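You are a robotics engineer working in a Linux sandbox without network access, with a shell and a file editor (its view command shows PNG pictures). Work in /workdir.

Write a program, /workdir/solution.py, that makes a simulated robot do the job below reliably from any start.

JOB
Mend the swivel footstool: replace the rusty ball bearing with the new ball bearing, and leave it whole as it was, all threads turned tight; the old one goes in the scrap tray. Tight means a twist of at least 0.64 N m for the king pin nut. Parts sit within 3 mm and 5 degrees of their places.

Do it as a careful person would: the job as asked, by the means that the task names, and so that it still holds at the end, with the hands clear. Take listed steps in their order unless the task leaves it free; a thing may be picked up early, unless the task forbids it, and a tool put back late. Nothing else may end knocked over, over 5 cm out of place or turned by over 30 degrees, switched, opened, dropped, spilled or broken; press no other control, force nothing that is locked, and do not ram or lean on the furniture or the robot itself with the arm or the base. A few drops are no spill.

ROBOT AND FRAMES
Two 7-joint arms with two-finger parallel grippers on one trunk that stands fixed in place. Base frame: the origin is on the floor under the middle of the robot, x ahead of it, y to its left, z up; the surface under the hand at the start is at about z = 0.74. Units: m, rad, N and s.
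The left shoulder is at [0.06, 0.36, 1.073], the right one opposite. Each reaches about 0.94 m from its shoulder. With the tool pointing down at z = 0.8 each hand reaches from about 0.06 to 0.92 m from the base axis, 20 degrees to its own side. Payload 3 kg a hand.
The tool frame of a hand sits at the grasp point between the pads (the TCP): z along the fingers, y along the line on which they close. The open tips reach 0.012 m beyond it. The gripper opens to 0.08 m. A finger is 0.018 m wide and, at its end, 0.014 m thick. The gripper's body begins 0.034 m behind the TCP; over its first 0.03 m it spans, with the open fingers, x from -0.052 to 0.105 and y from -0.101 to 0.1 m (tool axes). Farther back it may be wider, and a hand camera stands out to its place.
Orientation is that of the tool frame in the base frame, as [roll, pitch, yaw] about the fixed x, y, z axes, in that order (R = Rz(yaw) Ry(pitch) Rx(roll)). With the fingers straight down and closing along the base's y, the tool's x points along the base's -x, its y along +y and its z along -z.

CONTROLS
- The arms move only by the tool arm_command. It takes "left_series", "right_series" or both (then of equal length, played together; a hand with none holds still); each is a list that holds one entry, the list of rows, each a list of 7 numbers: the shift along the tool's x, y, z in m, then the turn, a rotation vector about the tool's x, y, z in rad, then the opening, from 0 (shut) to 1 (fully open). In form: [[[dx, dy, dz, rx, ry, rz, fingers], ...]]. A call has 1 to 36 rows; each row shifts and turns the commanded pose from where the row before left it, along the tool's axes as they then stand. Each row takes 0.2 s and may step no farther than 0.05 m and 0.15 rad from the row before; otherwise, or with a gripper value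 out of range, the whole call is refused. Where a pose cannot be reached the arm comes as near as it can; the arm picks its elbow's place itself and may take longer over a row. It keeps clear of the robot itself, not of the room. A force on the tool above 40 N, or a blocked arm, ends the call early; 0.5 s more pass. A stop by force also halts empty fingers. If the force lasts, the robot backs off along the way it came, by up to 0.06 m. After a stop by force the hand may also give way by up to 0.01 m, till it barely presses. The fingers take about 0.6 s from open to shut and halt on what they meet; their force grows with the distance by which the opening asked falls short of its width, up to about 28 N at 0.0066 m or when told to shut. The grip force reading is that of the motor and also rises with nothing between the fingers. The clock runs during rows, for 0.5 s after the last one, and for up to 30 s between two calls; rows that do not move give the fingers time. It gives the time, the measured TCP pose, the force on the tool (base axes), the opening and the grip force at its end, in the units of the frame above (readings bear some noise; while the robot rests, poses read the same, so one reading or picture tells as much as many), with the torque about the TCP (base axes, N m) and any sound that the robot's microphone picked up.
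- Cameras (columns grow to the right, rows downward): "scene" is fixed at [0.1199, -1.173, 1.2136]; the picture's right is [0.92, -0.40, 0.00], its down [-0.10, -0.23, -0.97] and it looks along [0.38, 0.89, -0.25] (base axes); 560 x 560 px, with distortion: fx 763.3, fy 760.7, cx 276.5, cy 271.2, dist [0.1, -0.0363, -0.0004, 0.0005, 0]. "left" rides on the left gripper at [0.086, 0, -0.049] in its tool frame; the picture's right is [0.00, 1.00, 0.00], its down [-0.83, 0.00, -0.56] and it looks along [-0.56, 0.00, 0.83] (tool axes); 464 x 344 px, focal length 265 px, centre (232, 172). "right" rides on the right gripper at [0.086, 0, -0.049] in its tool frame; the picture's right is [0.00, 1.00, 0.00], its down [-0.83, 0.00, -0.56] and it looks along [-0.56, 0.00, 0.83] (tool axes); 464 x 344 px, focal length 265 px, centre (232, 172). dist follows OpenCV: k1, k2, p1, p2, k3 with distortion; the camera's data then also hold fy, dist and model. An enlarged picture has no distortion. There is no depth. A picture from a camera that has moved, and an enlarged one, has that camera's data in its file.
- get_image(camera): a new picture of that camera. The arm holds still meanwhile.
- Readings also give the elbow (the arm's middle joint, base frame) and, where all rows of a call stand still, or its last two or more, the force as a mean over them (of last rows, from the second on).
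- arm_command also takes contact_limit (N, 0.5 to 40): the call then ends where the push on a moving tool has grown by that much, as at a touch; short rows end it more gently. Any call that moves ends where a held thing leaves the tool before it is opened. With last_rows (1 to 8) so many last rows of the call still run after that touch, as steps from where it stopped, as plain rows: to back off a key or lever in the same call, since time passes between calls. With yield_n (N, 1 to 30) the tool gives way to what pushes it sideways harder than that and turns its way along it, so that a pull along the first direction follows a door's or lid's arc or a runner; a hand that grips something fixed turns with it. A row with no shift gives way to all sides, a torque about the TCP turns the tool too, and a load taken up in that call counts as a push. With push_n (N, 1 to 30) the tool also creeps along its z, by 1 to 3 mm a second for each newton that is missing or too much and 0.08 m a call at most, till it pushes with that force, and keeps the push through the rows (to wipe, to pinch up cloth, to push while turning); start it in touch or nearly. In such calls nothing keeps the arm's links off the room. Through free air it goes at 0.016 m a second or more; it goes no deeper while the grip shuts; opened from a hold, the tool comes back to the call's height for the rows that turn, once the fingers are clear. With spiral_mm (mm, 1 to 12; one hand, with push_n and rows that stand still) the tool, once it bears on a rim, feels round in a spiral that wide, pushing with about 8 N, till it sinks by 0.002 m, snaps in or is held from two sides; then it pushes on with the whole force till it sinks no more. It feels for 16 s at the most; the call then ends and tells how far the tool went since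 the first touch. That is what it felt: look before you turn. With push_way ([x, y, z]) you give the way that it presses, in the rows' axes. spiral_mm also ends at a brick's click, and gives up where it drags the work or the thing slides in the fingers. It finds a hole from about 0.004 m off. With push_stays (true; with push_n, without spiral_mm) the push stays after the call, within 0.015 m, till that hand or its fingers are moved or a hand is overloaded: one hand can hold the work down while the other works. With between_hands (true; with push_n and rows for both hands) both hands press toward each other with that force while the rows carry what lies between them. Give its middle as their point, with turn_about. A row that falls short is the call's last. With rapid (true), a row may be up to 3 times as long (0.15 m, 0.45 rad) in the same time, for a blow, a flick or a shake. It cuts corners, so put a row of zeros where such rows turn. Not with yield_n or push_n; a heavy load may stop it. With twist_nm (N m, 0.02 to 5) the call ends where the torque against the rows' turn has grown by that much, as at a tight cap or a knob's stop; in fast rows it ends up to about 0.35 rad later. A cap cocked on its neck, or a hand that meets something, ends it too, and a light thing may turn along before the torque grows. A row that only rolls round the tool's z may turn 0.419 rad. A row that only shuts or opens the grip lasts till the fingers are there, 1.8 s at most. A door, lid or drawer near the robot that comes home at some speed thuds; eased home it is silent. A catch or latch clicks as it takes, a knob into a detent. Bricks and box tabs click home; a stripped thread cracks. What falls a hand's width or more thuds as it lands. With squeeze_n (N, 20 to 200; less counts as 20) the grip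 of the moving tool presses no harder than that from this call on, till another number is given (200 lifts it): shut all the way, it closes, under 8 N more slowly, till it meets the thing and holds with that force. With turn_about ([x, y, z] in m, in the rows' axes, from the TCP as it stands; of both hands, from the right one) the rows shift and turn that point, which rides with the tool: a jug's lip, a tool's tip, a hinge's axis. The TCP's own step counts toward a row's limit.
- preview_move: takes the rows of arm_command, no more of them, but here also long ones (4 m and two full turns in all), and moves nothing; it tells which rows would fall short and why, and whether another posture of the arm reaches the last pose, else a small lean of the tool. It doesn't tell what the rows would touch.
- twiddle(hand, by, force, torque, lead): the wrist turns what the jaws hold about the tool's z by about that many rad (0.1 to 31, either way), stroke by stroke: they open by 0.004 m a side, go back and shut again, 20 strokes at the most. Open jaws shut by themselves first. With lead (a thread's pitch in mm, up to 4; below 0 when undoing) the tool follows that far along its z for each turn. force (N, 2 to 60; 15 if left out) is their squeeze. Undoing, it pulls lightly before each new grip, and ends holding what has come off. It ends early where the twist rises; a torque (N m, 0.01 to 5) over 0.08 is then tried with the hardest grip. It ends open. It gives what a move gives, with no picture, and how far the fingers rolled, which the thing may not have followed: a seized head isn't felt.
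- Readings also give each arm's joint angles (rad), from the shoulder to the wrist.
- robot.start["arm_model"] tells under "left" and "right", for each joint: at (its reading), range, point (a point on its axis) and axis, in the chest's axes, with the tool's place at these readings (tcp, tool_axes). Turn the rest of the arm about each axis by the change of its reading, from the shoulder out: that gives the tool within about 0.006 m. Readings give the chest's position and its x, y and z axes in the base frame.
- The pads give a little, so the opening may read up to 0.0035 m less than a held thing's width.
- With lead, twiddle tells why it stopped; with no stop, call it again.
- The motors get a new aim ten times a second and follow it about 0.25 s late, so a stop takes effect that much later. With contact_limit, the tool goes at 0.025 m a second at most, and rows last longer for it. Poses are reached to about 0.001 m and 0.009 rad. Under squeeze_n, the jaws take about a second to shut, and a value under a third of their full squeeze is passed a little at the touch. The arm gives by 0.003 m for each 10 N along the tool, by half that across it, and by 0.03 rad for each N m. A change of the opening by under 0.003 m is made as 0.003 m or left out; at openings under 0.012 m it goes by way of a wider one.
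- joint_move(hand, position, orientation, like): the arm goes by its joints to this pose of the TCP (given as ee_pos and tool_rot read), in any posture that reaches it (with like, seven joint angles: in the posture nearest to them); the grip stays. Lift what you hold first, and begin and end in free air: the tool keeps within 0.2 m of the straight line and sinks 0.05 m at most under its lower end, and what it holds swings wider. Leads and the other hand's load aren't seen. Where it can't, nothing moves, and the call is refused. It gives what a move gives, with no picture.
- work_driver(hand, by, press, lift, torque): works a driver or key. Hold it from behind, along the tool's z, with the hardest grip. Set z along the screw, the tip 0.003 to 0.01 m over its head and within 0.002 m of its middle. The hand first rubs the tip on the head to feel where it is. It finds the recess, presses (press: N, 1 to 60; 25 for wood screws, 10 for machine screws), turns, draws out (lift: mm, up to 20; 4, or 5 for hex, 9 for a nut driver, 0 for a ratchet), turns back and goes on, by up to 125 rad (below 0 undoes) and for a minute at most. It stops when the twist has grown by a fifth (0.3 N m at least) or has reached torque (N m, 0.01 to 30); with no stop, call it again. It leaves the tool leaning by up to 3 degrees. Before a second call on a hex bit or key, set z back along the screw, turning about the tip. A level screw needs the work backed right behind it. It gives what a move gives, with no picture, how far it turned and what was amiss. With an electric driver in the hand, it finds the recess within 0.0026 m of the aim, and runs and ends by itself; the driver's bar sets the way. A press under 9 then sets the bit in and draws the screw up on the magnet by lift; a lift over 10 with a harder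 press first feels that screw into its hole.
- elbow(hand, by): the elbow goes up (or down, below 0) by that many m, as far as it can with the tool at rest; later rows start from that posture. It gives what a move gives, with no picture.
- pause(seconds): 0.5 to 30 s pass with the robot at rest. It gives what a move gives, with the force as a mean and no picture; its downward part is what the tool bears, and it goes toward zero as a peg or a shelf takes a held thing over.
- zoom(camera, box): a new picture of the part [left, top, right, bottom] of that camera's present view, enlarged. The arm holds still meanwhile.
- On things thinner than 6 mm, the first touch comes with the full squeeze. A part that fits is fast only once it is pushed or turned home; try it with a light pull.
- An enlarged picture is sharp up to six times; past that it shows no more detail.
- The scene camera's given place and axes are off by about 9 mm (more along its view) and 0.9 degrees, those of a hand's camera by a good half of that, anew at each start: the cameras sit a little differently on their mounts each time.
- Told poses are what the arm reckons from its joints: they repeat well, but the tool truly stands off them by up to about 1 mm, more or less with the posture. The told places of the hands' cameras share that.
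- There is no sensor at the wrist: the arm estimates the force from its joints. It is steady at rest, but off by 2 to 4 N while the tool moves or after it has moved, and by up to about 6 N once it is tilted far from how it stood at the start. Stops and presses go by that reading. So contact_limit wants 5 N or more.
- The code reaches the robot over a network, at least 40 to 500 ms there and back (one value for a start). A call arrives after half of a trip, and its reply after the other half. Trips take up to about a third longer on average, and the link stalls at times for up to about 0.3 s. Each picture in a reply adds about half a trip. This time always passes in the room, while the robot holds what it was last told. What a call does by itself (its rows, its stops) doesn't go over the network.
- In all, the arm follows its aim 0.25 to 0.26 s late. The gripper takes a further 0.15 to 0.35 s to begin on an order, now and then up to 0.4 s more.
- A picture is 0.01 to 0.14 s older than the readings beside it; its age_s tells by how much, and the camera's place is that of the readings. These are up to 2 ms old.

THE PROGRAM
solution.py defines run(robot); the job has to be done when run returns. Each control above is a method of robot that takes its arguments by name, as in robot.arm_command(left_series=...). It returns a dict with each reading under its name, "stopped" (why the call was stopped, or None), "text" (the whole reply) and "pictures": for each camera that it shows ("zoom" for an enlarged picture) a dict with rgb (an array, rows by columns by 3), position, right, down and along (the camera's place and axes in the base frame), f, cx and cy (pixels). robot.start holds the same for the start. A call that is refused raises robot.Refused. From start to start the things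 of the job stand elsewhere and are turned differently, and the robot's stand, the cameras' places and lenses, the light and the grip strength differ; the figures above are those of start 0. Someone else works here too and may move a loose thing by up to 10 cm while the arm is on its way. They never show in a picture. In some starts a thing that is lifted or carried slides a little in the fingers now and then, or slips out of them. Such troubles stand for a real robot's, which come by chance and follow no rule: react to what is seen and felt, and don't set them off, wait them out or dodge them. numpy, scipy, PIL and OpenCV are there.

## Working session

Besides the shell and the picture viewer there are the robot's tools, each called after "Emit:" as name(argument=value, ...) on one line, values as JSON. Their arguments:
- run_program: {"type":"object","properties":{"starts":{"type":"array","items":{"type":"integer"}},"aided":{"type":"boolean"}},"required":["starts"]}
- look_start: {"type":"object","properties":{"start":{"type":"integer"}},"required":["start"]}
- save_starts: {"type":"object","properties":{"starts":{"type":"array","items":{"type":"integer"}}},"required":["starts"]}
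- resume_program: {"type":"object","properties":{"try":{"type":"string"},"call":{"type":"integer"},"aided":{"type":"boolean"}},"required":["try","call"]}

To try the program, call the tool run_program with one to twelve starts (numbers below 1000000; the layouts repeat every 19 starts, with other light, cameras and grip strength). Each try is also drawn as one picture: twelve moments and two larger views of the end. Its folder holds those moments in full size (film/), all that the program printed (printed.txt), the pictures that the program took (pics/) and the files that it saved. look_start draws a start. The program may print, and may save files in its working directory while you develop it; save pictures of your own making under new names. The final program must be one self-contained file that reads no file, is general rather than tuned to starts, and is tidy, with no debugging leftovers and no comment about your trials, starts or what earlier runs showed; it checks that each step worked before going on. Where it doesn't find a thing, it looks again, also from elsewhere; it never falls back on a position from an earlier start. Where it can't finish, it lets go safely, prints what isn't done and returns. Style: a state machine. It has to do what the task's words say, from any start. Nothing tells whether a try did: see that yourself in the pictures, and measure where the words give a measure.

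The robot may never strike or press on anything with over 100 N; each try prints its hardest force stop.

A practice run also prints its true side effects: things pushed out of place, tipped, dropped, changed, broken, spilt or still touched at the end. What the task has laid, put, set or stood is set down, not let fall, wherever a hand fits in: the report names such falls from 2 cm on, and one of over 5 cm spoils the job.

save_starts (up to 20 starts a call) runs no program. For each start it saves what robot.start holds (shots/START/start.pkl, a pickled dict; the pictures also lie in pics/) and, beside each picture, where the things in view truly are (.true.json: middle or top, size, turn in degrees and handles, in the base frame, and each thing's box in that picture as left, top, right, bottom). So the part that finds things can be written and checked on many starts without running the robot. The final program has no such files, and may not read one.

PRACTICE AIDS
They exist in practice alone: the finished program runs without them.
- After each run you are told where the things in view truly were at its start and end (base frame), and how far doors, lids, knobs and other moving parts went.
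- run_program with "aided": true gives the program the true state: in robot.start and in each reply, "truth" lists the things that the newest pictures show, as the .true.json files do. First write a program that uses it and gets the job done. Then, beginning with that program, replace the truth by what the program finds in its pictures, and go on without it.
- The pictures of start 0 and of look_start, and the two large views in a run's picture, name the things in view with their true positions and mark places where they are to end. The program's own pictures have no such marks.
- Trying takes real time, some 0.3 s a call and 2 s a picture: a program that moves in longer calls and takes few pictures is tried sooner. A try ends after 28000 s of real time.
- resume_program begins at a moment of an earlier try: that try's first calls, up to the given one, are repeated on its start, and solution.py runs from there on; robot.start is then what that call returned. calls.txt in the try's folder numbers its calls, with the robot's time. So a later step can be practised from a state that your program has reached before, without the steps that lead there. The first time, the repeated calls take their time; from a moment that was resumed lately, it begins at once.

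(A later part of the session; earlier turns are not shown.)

```bash
cd /workdir && wc -l src/*.py && cat build.sh && cat src/p0_head.py src/p1*.py
```

```text
    83 src/p0_head.py
   181 src/p1_shapes.py
   217 src/p2_vision.py
   173 src/p3_arm.py
    58 src/p4_table.py
   586 src/p5_bench.py
   718 src/p6_job.py
  2016 total
#!/bin/bash
# ./build.sh [extra]  -> development build; ./build.sh final -> clean build
cd /workdir
if [ "$1" = final ]; then cat src/p[0-9]*.py | grep -v '#dbg$' > solution.py
else cat src/p[0-9]*.py dev/dbg.py $1 > solution.py; fi
python3 -m py_compile solution.py
"""Mend the swivel footstool: swap its rusty ball bearing for the new one.

The left hand does the work on the stool. The right hand steadies the stool
against the spanner and carries what lies out of the left hand's reach. Things
are found by matching their outlines in the pictures of the hand cameras.

Poses are 4x4 matrices. A thing's frame lies in the middle of its top face. A
hand's frame lies at its TCP, z toward the wrist and x away from its camera.
"""
import math
from collections import Counter, namedtuple
from contextlib import suppress
from itertools import product, takewhile
from math import pi, radians

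import cv2
import numpy as np
from scipy.ndimage import gaussian_filter1d
from scipy.spatial import KDTree
from scipy.spatial.transform import Rotation


# ---------------------------------------------------------------- poses

def pose(x=0.0, y=0.0, z=0.0, yaw=0.0, pitch=0.0):
    cos, sin, cos_pitch, sin_pitch = math.cos(yaw), math.sin(yaw), math.cos(pitch), math.sin(pitch)
    return np.array([[cos * cos_pitch, -sin, cos * sin_pitch, x], [sin * cos_pitch, cos, sin * sin_pitch, y],
                     [-sin_pitch, 0.0, cos_pitch, z], [0.0, 0.0, 0.0, 1.0]])


def from_twist(twist):
    """The pose of a shift followed by a rotation vector."""
    matrix = np.eye(4)
    matrix[:3, :3] = Rotation.from_rotvec(twist[3:]).as_matrix()
    matrix[:3, 3] = twist[:3]
    return matrix


def to_twist(matrix):
    return np.r_[matrix[:3, 3], Rotation.from_matrix(matrix[:3, :3]).as_rotvec()]


def inverse(matrix):
    return np.linalg.inv(matrix)


def transform(matrix, points):
    return np.asarray(points, float) @ matrix[:3, :3].T + matrix[:3, 3]


def raised(matrix, height):
    return pose(z=height) @ matrix


def yaw_of(matrix):
    return math.atan2(matrix[1, 0] - matrix[0, 1], matrix[0, 0] + matrix[1, 1])


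def tilt_of(matrix):
    return math.acos(np.clip(matrix[2, 2], -1.0, 1.0))


def level(matrix):
    return pose(*matrix[:3, 3], yaw_of(matrix))


def wrap(angle, period=2 * pi):
    return (angle + period / 2) % period - period / 2


def distance(a, b):
    """The horizontal distance between two poses."""
    return float(np.linalg.norm(a[:2, 3] - b[:2, 3]))


def angle_between(a, b):
    return math.acos(np.clip(((a[:3, :3] * b[:3, :3]).sum() - 1) / 2, -1.0, 1.0))


def bearing_to(origin, point):
    return math.atan2(point[1] - origin[1], point[0] - origin[0])


# ---------------------------------------------------------------- shapes

Outline = namedtuple("Outline", "points tangents walls slack")
FINGER_SECTIONS = ([(-0.001, -0.013), (0.015, -0.013), (0.017, 0.012), (-0.001, 0.012)],
                   [(-0.001, 0.012), (0.017, 0.008), (0.045, 0.035), (0.0, 0.035)])


def line(start, end, count, z=0.0):
    start, end = np.array([*start, z]), np.array([*end, z])
    points = start + np.linspace(0.08, 0.92, count)[:, None] * (end - start)
    return points, np.tile((end - start) / np.linalg.norm(end - start), (count, 1)), np.zeros((count, 3))


def arc(radius, count, centre=(0, 0), degrees=(0, 360), z=0.0):
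    angles = np.radians(np.interp(np.arange(count) + 0.5, [0, count], degrees))
    cos, sin, zero = np.cos(angles), np.sin(angles), np.zeros(count)
    points = np.stack([centre[0] + radius * cos, centre[1] + radius * sin, zero + z], 1)
    return points, np.stack([-sin, cos, zero], 1), np.zeros((count, 3))


def lower_edge(curve, depth):
    """The foot of the wall under a curve that runs anticlockwise round a thing."""
    points, tangents, _ = curve
    return points - [0, 0, depth], tangents, np.cross(tangents, [0, 0, 1])


def moved(curves, matrix):
    turn = matrix[:3, :3].T
    return [(transform(matrix, points), tangents @ turn, walls @ turn) for points, tangents, walls in curves]


def repeated(curves, times):
    return [curve for k in range(times) for curve in moved(curves, pose(yaw=2 * pi * k / times))]


def outline(curves, slack=0.3):
    """Joins curves drawn in millimetres; slack is how far the true edges may stray from them."""
    points, tangents, walls = (np.vstack(column) for column in zip(*curves))
    return Outline(points / 1000, tangents, walls, slack / 1000)


def slot(y):
    return [line((-33, y - 14), (27.7, y - 14), 14), line((-33, y + 14), (27.7, y + 14), 14),
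            line((-40, y - 7), (-40, y + 7), 5),
            arc(7, 3, (-33, y + 7), (90, 180)), arc(7, 3, (-33, y - 7), (180, 270)),
            arc(12.3, 5, (27.7, y + 1.7), (0, 90)), arc(12.3, 5, (27.7, y - 1.7), (270, 360))]


SLOTS = outline(slot(29) + slot(-29))
SEAT = outline(slot(29) + slot(-29) + [arc(115, 110, z=-2)], slack=2.0)
NUT_FLAT = line((8.63, -5), (8.63, 5), 8)
NUT = outline(repeated([NUT_FLAT, lower_edge(NUT_FLAT, 8.15)], 6) + [arc(5.33, 24)], slack=0.2)
PIN = outline([arc(4, 28), lower_edge(arc(5, 28), 2.2), lower_edge(arc(5, 28), 8)], slack=0.2)
FEET = outline(repeated([line((70, -13), (140, -13), 10), line((140, -13), (140, 13), 4),
                         line((140, 13), (70, 13), 10)], 4), slack=1.5)
JAW_TURN = radians(16)
JAW_CURVES = moved([line((-5, 8.9), (13.7, 8.9), 14), line((-5, -8.9), (13.7, -8.9), 14),
                    line((-9.3, 1.5), (-5, 8.9), 5), line((-9.3, -1.5), (-5, -8.9), 5),
                    arc(19.3, 42, (-1.85, 0), (50, 310))], pose(yaw=JAW_TURN))
JAW = outline(JAW_CURVES, slack=0.4)
SHANK = [line((x0, side * w0 - 2.3), (x1, side * w1 - 2.3), count, z=-2) for side in (-1, 1)
         for x0, w0, x1, w1, count in ((-165, 7.6, -100, 8.2, 16), (-100, 8.2, -40, 9, 14), (-40, 9, -22, 11.2, 5))]
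SPANNER = outline(JAW_CURVES + SHANK + [arc(14, 22, (-185, -2.3), z=4), arc(9.8, 16, (-185, -2.3), z=4)], slack=1.0)
TRAY_SIDES = [line((-60, -50), (60, -50), 16), line((60, -50), (60, 50), 14)]
TRAY = outline(repeated(TRAY_SIDES + [lower_edge(side, 25) for side in TRAY_SIDES]
                        + [line((-57, -47), (57, -47), 16), line((57, -47), (57, 47), 14)], 2), slack=1.0)


def disc(radius, bore, thickness):
    rim = arc(radius, 56)
    return outline([rim, lower_edge(rim, thickness), arc(bore, 28)])


BEARING = disc(25, 6.5, 7.5)
RING = disc(28, 6.5, 9)
CROSS_EDGES = [line((12, -12), (90, -12), 16), line((90, -12), (90, 12), 5), line((90, 12), (12, 12), 16)]
CROSS = outline(repeated(CROSS_EDGES + [lower_edge(edge, 8) for edge in CROSS_EDGES] + [arc(4.5, 12, (75, 0))], 4)
                + [arc(6.6, 16)], slack=0.4)


MIRROR = np.diag([1.0, -1.0, 1.0, 1.0])

# The base's feet, gussets, column and cup, as points under the top of the king pin.
BASE_BODY = outline(repeated([line((15, y), (145, y), 22, -114) for y in (-13, 0, 13)]
                             + [line((15, 0), (15 + reach, 0), 5, -55 - 1.2 * reach) for reach in range(5, 50, 8)], 4)
                    + [arc(17, 12, z=z) for z in range(-140, -40, 15)] + [arc(31, 28, z=z) for z in (-48, -36)]).points


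def carried(shape, matrix):
    """An outline as it lies in another frame."""
    return Outline(*moved([shape[:3]], matrix)[0], shape.slack)


def surroundings(shape, place, margin):
    """Points that frame an outline, with a margin all round."""
    points = transform(place, shape.points)
    return np.vstack([points + [dx, dy, 0] for dx in (-margin, margin) for dy in (-margin, margin)])


class Thing:
    """A thing of the job: its shape, how it is held, and where it is thought to be.

    height:    of its top face over the table it lies on
    cell:      the grid on which its outline is matched from close by
    period:    the turn after which it looks the same, 0 if it is round
    footprint: discs (x, radius) that cover it and the open fingers round it
    grips:     poses of the hand in its frame; width is what the fingers then span
    standoff:  how far over a grip the hand must be to see all of it
    seated:    the height of its top face over the king pin's top, on the stool
    tumbles:   how it may lie after a fall: its tilt, and which of its sides is down, in degrees
    """

    def __init__(self, name, shape, height, cell, period, footprint, grips=(), width=0.0, standoff=0.06,
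                 seated=None, detail=None, tumbles=()):
        self.name, self.shape, self.height, self.cell, self.period = name, shape, height, cell, period
        self.footprint, self.grips, self.width, self.standoff = footprint, grips, width, standoff
        self.seated, self.detail, self.tumbles = seated, detail or shape, list(tumbles)
        self.place = self.last_seen = self.home = None
        self.on_stool = False
        self.failed_grips = []

    def lose(self, last_seen):
        self.place, self.last_seen = None, last_seen

    def points(self):
        return transform(self.place, self.shape.points)

    def turn_step(self, cell):
        """A turn that is small enough for matching on this grid."""
        points, tangents = self.shape.points - self.shape.points.mean(0), self.shape.tangents
        return 1.6 * cell / max(np.abs((points * tangents).sum(1)).max(), 5 * cell)

    def turns(self, cell, span=None):
        """The turns to try in matching, over the span or all round."""
        if not self.period:
            return [0.0]
        step = self.turn_step(cell)
        if span is None:
            return list(np.arange(0, self.period, step))
        count = math.ceil(span / step)
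        return list(np.arange(-count, count + 1) * step)

    def flat_rests(self, cell):
        """Its poses when it lies flat on a surface at height 0."""
        return [pose(z=self.height, yaw=turn) for turn in self.turns(cell)]

    def tipped_rests(self, cell):
        """Its poses when it leans or stands on edge on a surface at height 0."""
        rests = []
        for tilt, side in np.radians(self.tumbles):
            tipped = pose(pitch=tilt) @ pose(yaw=side)
            height = self.height * tipped[2, 2] - transform(tipped, self.shape.points * [1, 1, 0])[:, 2].min()
            rests += [pose(z=height, yaw=yaw) @ tipped for yaw in np.arange(0, 2 * pi, self.turn_step(cell))]
        return rests

    def alike(self, place):
        """The poses in which the thing lies just as it does in this one."""
        step = {0: pi / 12, pi / 3: pi / 3}.get(self.period, 2 * pi)
        return [place @ pose(yaw=k * step) for k in range(round(2 * pi / step))]


class Spanner(Thing):
    """The spanner, whose jaw points to the other side when it has fallen on its back."""

    def __init__(self):
        super().__init__("spanner", SPANNER, 0.0064, 0.0015, 2 * pi,
                         [(0, 0.035), (-0.08, 0.045), (-0.13, 0.035), (-0.18, 0.03)],
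                         grips=[pose(-0.082, -0.0023, 0.007, pi)], width=0.018, standoff=0.12, detail=JAW,
                         tumbles=[*product((10, 22), (0, 180)), *product((45, 90), (90, 270))])
        self.jaw_turn = JAW_TURN

    def turn_over(self):
        self.shape, self.detail = carried(self.shape, MIRROR), carried(self.detail, MIRROR)
        self.grips, self.jaw_turn = [MIRROR @ self.grips[0] @ MIRROR], -self.jaw_turn

    def balance(self, droop):
        """Moves the grip along the shank, toward the end that has sunk."""
        along = np.clip(self.grips[0][0, 3] - math.copysign(0.005, droop), -0.092, -0.072)
        self.grips = [pose(along, *self.grips[0][1:3, 3], pi)]
```

```bash
cd /workdir && cat src/p2*.py
```

```text
# ---------------------------------------------------------------- vision

def camera_pose(picture):
    axes = np.stack([picture["right"], picture["down"], picture["along"]], 1)
    left, _, right = np.linalg.svd(axes)
    matrix = np.eye(4)
    matrix[:3, :3] = left @ right
    matrix[:3, 3] = picture["position"]
    return matrix


class Camera:
    """A hand camera: its told place on the hand and the correction found for it."""

    def __init__(self, picture, hand):
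        self.on_hand = inverse(hand) @ camera_pose(picture)
        self.mount = self.expected_mount = np.zeros(6)
        self.mount_spread = np.array([0.004] * 3 + [0.008] * 3)
        self.calibrated = False
        self.table_tints = []
        self.focal = picture["f"]
        self.centre = np.array([picture["cx"], picture["cy"]])
        self.size = np.array(picture["rgb"].shape[1::-1])

    def zoom_box(self, hand, points):
        """The part of the view that shows these points, or None for all of it."""
        local = transform(inverse(hand @ self.on_hand @ from_twist(self.mount)), points)
        pixels = self.centre + self.focal * local[:, :2] / np.maximum(local[:, 2:], 0.01)
        low, high = np.clip([pixels.min(0), pixels.max(0)], 0, self.size)
        share = max(((high - low) / self.size).max(), 1 / 6)
        if share > 0.85:
            return None
        extent = np.ceil(self.size * share)
        corner = np.clip(np.round((low + high - extent) / 2), 0, self.size - extent)
        return [int(value) for value in (*corner, *(corner + extent))]


class View:
    """One picture of a hand camera."""

    def __init__(self, picture, camera, opening):
        self.image = np.asarray(picture["rgb"], np.float32)
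        self.camera = camera
        self.told = camera_pose(picture)
        self.hand = self.told @ inverse(camera.on_hand)
        self.focal = picture["f"]
        self.centre = np.array([picture["cx"], picture["cy"]])
        self.open_sight = np.ones(self.image.shape[:2], np.uint8)
        self.open_sight[[0, -1]] = self.open_sight[:, [0, -1]] = 0
        for side in (-1, 1):
            for section in FINGER_SECTIONS:
                corners = [(x, side * (opening / 2 + y), z) for y, z in section for x in (-0.011, 0.011)]
                pixels = self.project(transform(self.hand, corners))
                cv2.fillConvexPoly(self.open_sight, cv2.convexHull(pixels.astype(np.int32)), 0)

    def pose(self, mount=None):
        return self.told @ from_twist(self.camera.mount if mount is None else mount)

    def project(self, points, mount=None):
        local = transform(inverse(self.pose(mount)), points)
        return self.centre + self.focal * local[..., :2] / np.maximum(local[..., 2:], 1e-3)

    def at_height(self, point, height):
        """Where the line of sight through the point is at this height."""
        eye = self.pose()[:3, 3]
        return eye + (point - eye) * (height - eye[2]) / (point[2] - eye[2])

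    def pixel_size(self, point):
        return np.linalg.norm(point - self.pose()[:3, 3], axis=-1) / self.focal

    def in_sight(self, pixels):
        height, width = self.open_sight.shape
        column = np.clip(pixels[..., 0], 0, width - 1).astype(int)
        row = np.clip(pixels[..., 1], 0, height - 1).astype(int)
        return self.open_sight[row, column] > 0

    def sample(self, pixels, image=None):
        """The colours at an array of pixels of any shape."""
        flat = np.clip(pixels.reshape(len(pixels), -1, 2) - 0.5, -5, 5000).astype(np.float32)
        colours = cv2.remap(self.image if image is None else image, flat[..., 0], flat[..., 1],
                            cv2.INTER_LINEAR, borderMode=cv2.BORDER_REPLICATE)
        return colours.reshape(*pixels.shape[:-1], 3)

    def smoothed(self, point, cell):
        return cv2.GaussianBlur(self.image, (0, 0), max(0.5, 0.45 * cell / self.pixel_size(point)))

    def facing(self, outline, place):
        """The points and tangents of an outline that are not hidden by its own walls."""
        eye = transform(inverse(place), self.pose()[:3, 3])
        rays = eye - outline.points
        shown = (rays * outline.walls).sum(1) >= 0.1 * np.linalg.norm(rays, axis=1) * outline.walls.any(1)
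        return outline.points[shown], outline.tangents[shown]


def edge_field(image):
    """Edge direction (as a doubled angle) weighted by a strength that saturates at 1."""
    image = cv2.GaussianBlur(image, (0, 0), 0.7)
    gx = cv2.Sobel(image, cv2.CV_32F, 1, 0, scale=1 / 8)
    gy = cv2.Sobel(image, cv2.CV_32F, 0, 1, scale=1 / 8)
    xx, yy, xy = (cv2.transform(term, np.full((1, 3), 1 / 3)) for term in (gx * gx, gy * gy, gx * gy))
    strength = np.sqrt(xx + yy) + 1e-3
    return np.dstack([xx - yy, 2 * xy]) / (strength * (strength + 4.0))[..., None]


def match(view, outline, guesses, reach, cell):
    """Slides the outline sideways round each guess; gives (score, pose), best first."""
    eye, middle = view.pose()[:3, 3], transform(guesses[0], outline.points.mean(0))
    depth, steps = eye[2] - middle[2], int(reach / cell)
    drawings = []
    for guess in guesses:
        points, tangents = view.facing(outline, guess)
        rays = transform(guess, [points, points + 1e-4 * tangents]) - eye
        if rays[..., 2].max() < -0.012:
            here, ahead = rays[..., :2] * depth / -rays[..., 2:]
            doubled = 2 * np.arctan2(*(ahead - here).T[::-1])
            drawings.append((np.round(here / cell).astype(int), doubled, guess, -rays[..., 2].mean() / depth))
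    if not drawings:
        return []
    every = np.vstack([drawing[0] for drawing in drawings])
    low, high = every.min(0) - steps - 2, every.max(0) + steps + 3
    x, y = np.meshgrid(*(eye[axis] + np.arange(low[axis], high[axis]) * cell for axis in (0, 1)))
    pixels = view.project(np.dstack([x, y, np.full_like(x, middle[2])]))
    field = edge_field(view.sample(pixels, view.smoothed(middle, cell))) * view.in_sight(pixels)[..., None]
    found = []
    for cells, doubled, guess, scale in drawings:
        corner, (width, height) = cells.min(0), np.ptp(cells, axis=0) + 1
        template = np.zeros((height, width, 2), np.float32)
        np.add.at(template, tuple((cells - corner).T[::-1]), -np.stack([np.cos(doubled), np.sin(doubled)], 1))
        left, top = corner - steps - low
        window = field[top:top + height + 2 * steps, left:left + width + 2 * steps]
        scores = cv2.matchTemplate(window, template, cv2.TM_CCORR) / len(cells)
        for _ in range(1 if steps < 30 else 2):
            _, score, _, peak = cv2.minMaxLoc(scores)
            slid = guess.copy()
            slid[:2, 3] += np.subtract(peak, steps) * cell * scale
            found.append((score, slid))
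            cv2.circle(scores, peak, 8, -1.0, -1)
    return sorted(found, key=lambda item: -item[0])


Edges = namedtuple("Edges", "view points pixels normals noise quality")


def find_edges(view, outline, place, reach):
    """The edge nearest to each point of the outline, sought across it as far as reach."""
    points, tangents = view.facing(outline, place)
    pixels = view.project(transform(place, points))
    seen = view.in_sight(pixels)
    points, tangents, pixels = points[seen], tangents[seen], pixels[seen]
    if len(points) < 8:
        return Edges(view, points, pixels, pixels, np.ones(len(points)), 0.0)
    along = view.project(transform(place, points + 1e-4 * tangents)) - pixels
    along /= np.linalg.norm(along, axis=1, keepdims=True)
    normals = along[:, ::-1] * [1, -1]
    size = view.pixel_size(transform(place, points))
    reach = max(2.0, reach / np.median(size))
    offsets = np.arange(-reach - 3, reach + 3.01, 0.5)
    strip = view.sample(pixels[:, None, None] + offsets[:, None, None] * normals[:, None, None]
                        + np.array([-2.0, 0.0, 2.0])[:, None] * along[:, None, None])
    slope = np.linalg.norm(gaussian_filter1d(strip.mean(2), 1.6, axis=1, order=1), axis=2) * 2 / math.sqrt(3)
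    peaks = (slope >= np.roll(slope, 1, 1)) & (slope >= np.roll(slope, -1, 1)) & (np.abs(offsets) <= reach)
    worth = peaks * slope / (slope + 10.0) * np.exp(-0.5 * (offsets / (0.7 * reach)) ** 2)
    index, best = np.arange(len(points)), np.clip(worth.argmax(1), 1, len(offsets) - 2)
    before, peak, after = (slope[index, best + step] for step in (-1, 0, 1))
    shift = offsets[best] + 0.25 * (before - after) / np.minimum(before - 2 * peak + after, -1e-6)
    sideways = np.linalg.norm(strip[index, best, 2] - strip[index, best, 0], axis=1) / 4 / math.sqrt(3)
    good = peaks[index, best] & (peak > 1.5) & (sideways < 0.5 * peak)
    close = np.abs(shift) < np.maximum(0.8, outline.slack / size)
    quality = (good * close * np.minimum(peak / 4, 1)).sum() / max(len(points), 0.5 * len(seen))
    return Edges(view, points[good], (pixels + shift[:, None] * normals)[good], normals[good],
                 np.hypot(0.3, 0.3 * outline.slack / size[good]), quality)


def solve(edge_sets, place, expected, spread, softness=1.0, camera=None):
    """The pose that lays the outline on its edges; with a camera, also that camera's mount."""
    state = to_twist(inverse(expected) @ place)
    prior, spread = np.zeros(6), np.asarray(spread, float)
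    if camera:
        state, prior = np.r_[state, camera.mount], np.r_[prior, camera.expected_mount]
        spread = np.r_[spread, camera.mount_spread]

    def misfit(values):
        trial, mount = expected @ from_twist(values[:6]), values[6:] if camera else None
        return np.concatenate([
            ((e.view.project(transform(trial, e.points), mount) - e.pixels) * e.normals).sum(1) / e.noise
            for e in edge_sets])

    for _ in range(4):
        errors = misfit(state)
        slopes = np.stack([(misfit(state + step) - errors) / 1e-6 for step in np.eye(len(state)) * 1e-6], 1)
        weighted = slopes.T * 0.25 / (1 + (errors / (1.5 * softness)) ** 2)
        state = state - np.linalg.solve(weighted @ slopes + np.diag(spread ** -2.0),
                                        weighted @ errors + (state - prior) * spread ** -2.0)
    if camera:
        camera.mount = state[6:]
    return expected @ from_twist(state[:6])


Sighting = namedtuple("Sighting", "place quality edges")


def refine(view, outline, place, cell, spread):
    """Fits the outline closely, from a pose that is right to about a cell."""
    expected = place
    for reach, softness in ((2.5, 4.0), (1.5, 2.0), (1.0, 1.0), (0.6, 1.0)):
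        place = solve([find_edges(view, outline, place, reach * cell)], place, expected, spread, softness)
    edges = find_edges(view, outline, place, 0.6 * cell)
    return Sighting(place, edges.quality, edges)


def locate(view, outline, guesses, reach, cell, spread, tries=4):
    """The best close fit of the outline round the guesses."""
    fits = [refine(view, outline, place, cell, spread)
            for _, place in match(view, outline, guesses, reach, cell)[:tries]]
    return max(fits, key=lambda fit: fit.quality, default=Sighting(guesses[0], 0.0, None))
```

```bash
cd /workdir && cat src/p3*.py src/p4*.py
```

```text
# ---------------------------------------------------------------- arms

class Setback(Exception):
    """A step went wrong in a way that a fresh attempt may mend."""


class Lost(Setback):
    """The thing in hand has slipped out of the fingers."""


class Arm:
    """One arm with its gripper and camera."""

    TOOL_AXES = np.array([-1.0, 1.0, -1.0])
    WRIST_BEHIND, WRIST_ASIDE = 0.207, 0.088
    FULL_OPENING = 0.08

    def __init__(self, robot, side, team):
        start = robot.start
        model = start["arm_model"][side]
        self.robot, self.side, self.team = robot, side, team
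        self.shoulder = start["chest position"] + np.array(model["point"][1]) @ np.array(start["chest axes"])
        self.roll_sense = np.sign(model["axis"][6][2])
        self.roll_range = np.sort(np.array(model["range"][6]) * self.roll_sense)
        self.read(start)
        self.aim = self.pose
        self.opening = self.FULL_OPENING
        self.camera = Camera(start["pictures"][side], self.pose)
        self.load = self.held = self.taken = None
        self.midline = 0.0
        team.append(self)

    def read(self, reply):
        side = self.side
        self.pose = pose(*reply[f"{side}_ee_pos"])
        self.pose[:3, :3] = Rotation.from_euler("xyz", reply[f"{side}_tool_rot"]).as_matrix() * self.TOOL_AXES
        self.force = np.array(reply[f"{side}_contact_force"])
        self.torque = np.array(reply[f"{side}_ft_torque"])
        self.width = reply[f"{side}_gripper_width"]
        self.squeeze = reply[f"{side}_grip_force"]
        self.last_joint = reply[f"{side}_joint angles"][6] * self.roll_sense
        self.elbow = np.array(reply[f"{side}_elbow"])

    def take_reply(self, reply):
        """Takes in the readings of both arms; a stop sets every aim to the measured pose."""
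        DBG.reply = reply  #dbg
        for arm in self.team:
            arm.read(reply)
            if reply["stopped"]:
                arm.aim = arm.pose
        if reply["stopped"] and "as much as was asked" not in reply["stopped"]: log(self.side, "STOP", reply["stopped"][:150], fmt(self.pose), self.force)  #dbg
        if abs(self.elbow_aside()) > 0.085: log("ELBOW", self.side, "%.3f" % self.elbow_aside(), fmt(self.pose), reply[self.side + "_joint angles"])  #dbg
        if self.load and self.width < self.load.width - 0.008:
            lost, self.load = self.load, None
            lost.lose(self.pose)
            lost.on_stool = False
            self.aim = self.pose
            raise Lost(f"the {lost.name} slipped out of the fingers")
        return reply["stopped"]

    def roll(self, hand, near=None):
        """The wrist's last joint at this pose, as the hand's turn away from the arm's direction."""
        near = self.roll_range.mean() if near is None else near
        return near + wrap(yaw_of(hand) - bearing_to(self.shoulder, hand[:3, 3]) - near)

    def stretch(self, hand):
        """How far the wrist is from the shoulder at this pose."""
        axis = hand[:3, 2]
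        span = hand[:3, 3] + self.WRIST_BEHIND * axis - self.shoulder
        along = span @ axis
        return math.hypot(along, np.linalg.norm(span - along * axis) - self.WRIST_ASIDE)

    def reaches(self, hand, stretch=0.70, margin=0.12):
        low, high = self.roll_range
        return 0.27 < self.stretch(hand) < stretch and low + margin < self.roll(hand) < high - margin

    def elbow_aside(self):
        """How far the elbow stands to the left of the upright plane through shoulder and wrist."""
        wrist = transform(self.pose, (0, 0, self.WRIST_BEHIND))
        return (self.elbow - self.shoulder) @ pose(yaw=bearing_to(self.shoulder, wrist))[:3, 1]

    def raise_elbow(self):
        """Brings the elbow back on top if it has swung out, where it could meet the room."""
        if abs(self.elbow_aside()) > 0.12:
            self.take_reply(self.robot.elbow(hand=self.side, by=0.3))
            self.aim = self.pose

    def gripping(self, place, grip):
        """The pose at which the fingers, whose middle lies a little off the TCP, close evenly."""
        return place @ grip @ pose(y=-self.midline)

    def short_of(self, hand):
        """How far the hand has yet to go along its axis to this pose."""
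        return (self.pose - hand)[:3, 3] @ hand[:3, 2]

    def route(self, goal, step):
        """Poses on a straight way to the goal, turning the way that the wrist allows."""
        first = self.roll(self.aim, self.last_joint)
        last = self.roll(goal, first) if abs(self.roll(goal, first) - first) < 0.2 else self.roll(goal)
        ends = []
        for hand, roll in ((self.aim, first), (goal, last)):
            yaw = bearing_to(self.shoulder, hand[:3, 3]) + roll
            ends.append(np.r_[hand[:3, 3], yaw, to_twist(pose(yaw=-yaw) @ hand)[3:]])
        change = ends[1] - ends[0]
        turn = abs(change[3]) + np.linalg.norm(change[4:])
        count = max(1, math.ceil(max(np.linalg.norm(change[:3]) / step, turn / 0.14)))
        stops = (ends[0] + change * k / count for k in range(1, count + 1))
        return [pose(*stop[:4]) @ from_twist(np.r_[0, 0, 0, stop[4:]]) for stop in stops]

    def play(self, poses, **options):
        """Runs through the poses; gives the reason if the robot stopped on the way."""
        poses = [*poses, poses[-1]]
        for first in range(0, len(poses), 36):
            rows = []
            for hand in poses[first:first + 36]:
                twist = to_twist(inverse(self.aim) @ hand) * np.tile(self.TOOL_AXES, 2)
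                rows.append([*twist.tolist(), self.opening / self.FULL_OPENING])
                self.aim = hand
            stopped = self.take_reply(self.robot.arm_command(**{f"{self.side}_series": [rows]}, **options))
            if "out of reach" in DBG.reply["text"]: log("REACH", self.side, fmt(self.aim), fmt(self.pose), [v for k, v in DBG.reply.items() if "out of reach" in k])  #dbg
            if stopped:
                return stopped
            miss = to_twist(inverse(self.aim) @ self.pose)
            give = np.linalg.norm(self.force) / 1200
            if np.linalg.norm(miss[:3]) > 0.015 + give or np.linalg.norm(miss[3:]) > 0.1:
                log("SHORT", self.side, fmt(self.aim), fmt(self.pose), DBG.reply[self.side + "_joint angles"])  #dbg
                self.aim = self.pose
                raise Setback(f"the {self.side} arm fell short of its way")
        return None

    def go(self, goal, step=None):
        """Moves through free air."""
        stopped = self.play(self.route(goal, step or (0.03 if self.load else 0.045)))
        if stopped:
            raise Setback(f"the {self.side} arm was stopped: {stopped}")

    def settle(self, goal, within=0.0004):
        """Goes to the goal and works off the error that the arm is left with."""
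        self.go(goal)
        for _ in range(5):
            miss = to_twist(inverse(self.pose) @ goal)
            if np.linalg.norm(miss[:3]) < within and np.linalg.norm(miss[3:]) < 0.01:
                break
            self.go(self.aim @ from_twist(0.8 * miss))

    def feel(self, shift, limit=6.0, step=0.002):
        """Shifts the hand slowly; tells whether it touched something on the way."""
        return bool(self.play(self.route(pose(*shift) @ self.aim, step), contact_limit=limit))

    def feel_to(self, height, limit=6.0, step=0.002):
        return self.feel((0, 0, height - self.pose[2, 3]), limit, step)

    def set_fingers(self, opening):
        self.opening = float(np.clip(opening, 0.0, self.FULL_OPENING))
        self.play([self.aim] * 2)

    def look(self, points=None):
        """A picture of the hand camera, enlarged on the given points where that helps."""
        return self.look_into(None if points is None else self.camera.zoom_box(self.pose, points))

    def look_into(self, box):
        """A picture of this part of the view, taken again if the hand had not yet come to rest."""
        for _ in range(3):
            reply = self.robot.zoom(camera=self.side, box=box) if box else self.robot.get_image(camera=self.side)
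            DBG.picture(reply, self)  #dbg
            view = View(reply["pictures"]["zoom" if box else self.side], self.camera, self.width)
            if np.linalg.norm((view.hand - self.pose)[:3, 3]) < 0.0008:
                break
            log("MOVING", fmt(self.pose), fmt(view.hand))  #dbg
            self.pose = view.hand
        return view


# ---------------------------------------------------------------- the table

TABLE = 0.74


def tint(colours):
    """Colour without brightness: log red and log blue over green."""
    logs = np.log(np.asarray(colours, np.float32) + 8.0)
    return logs[..., ::2] - logs[..., 1:2]


class TableMap:
    """Where the table has been seen to be bare, and where only low things lie on it."""

    CELL = 0.005

    def __init__(self):
        x, y = np.meshgrid(np.arange(0.1, 1.2, self.CELL), np.arange(-0.7, 0.9, self.CELL), indexing="ij")
        self.points = np.dstack([x, y, np.full_like(x, TABLE)])
        self.bare, self.low = np.zeros((2, *x.shape), bool)

    def add(self, view):
        """Marks the large even patch that has the colour most common in this view."""
        pixels = view.project(self.points)
        seen = view.in_sight(pixels)
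        colours = cv2.medianBlur(view.sample(pixels, cv2.medianBlur(view.image, 5)), 3)
        tints = tint(colours)
        counts, reds, blues = np.histogram2d(*tints[seen].T, bins=40, range=[[-1, 1], [-1, 1]])
        counts = cv2.GaussianBlur(counts, (0, 0), 1.0) * (blues[None, :-1] > reds[:-1, None] + 0.08)
        red, blue = np.unravel_index(counts.argmax(), counts.shape)
        alike = np.linalg.norm(tints - [reds[red] + 0.025, blues[blue] + 0.025], axis=2) < 0.19
        logs = np.log(colours + 8.0)
        contrast = cv2.morphologyEx(logs, cv2.MORPH_GRADIENT, np.ones((3, 3))).max(2)
        _, patches = cv2.connectedComponents((seen & alike & (contrast < 0.12)).astype(np.uint8), connectivity=4)
        sizes = np.bincount(patches[patches > 0], minlength=2)
        patch = (patches == sizes.argmax()) & (patches > 0)
        if patch.any():
            view.camera.table_tints.append(np.median(tints[patch], axis=0))
        self.bare |= cv2.morphologyEx(patch.astype(np.uint8), cv2.MORPH_CLOSE, np.ones((5, 5))) > 0

    def within(self, centre, radius):
        return np.linalg.norm(self.points[..., :2] - centre[:2], axis=2) < radius

    def under(self, thing, margin=0.0):
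        return np.any([self.within(transform(thing.place, (x, 0, 0)), radius + margin)
                       for x, radius in thing.footprint], axis=0)

    def clearance(self, free):
        """A function that gives the distance from points to the nearest cell that is not free."""
        distances = cv2.distanceTransform(free.astype(np.uint8), cv2.DIST_L2, 5) * self.CELL

        def at(points):
            cells = np.round((np.asarray(points)[..., :2] - self.points[0, 0, :2]) / self.CELL).astype(int)
            cells = np.clip(cells, 0, np.array(free.shape) - 1)
            return distances[cells[..., 0], cells[..., 1]]
        return at
```

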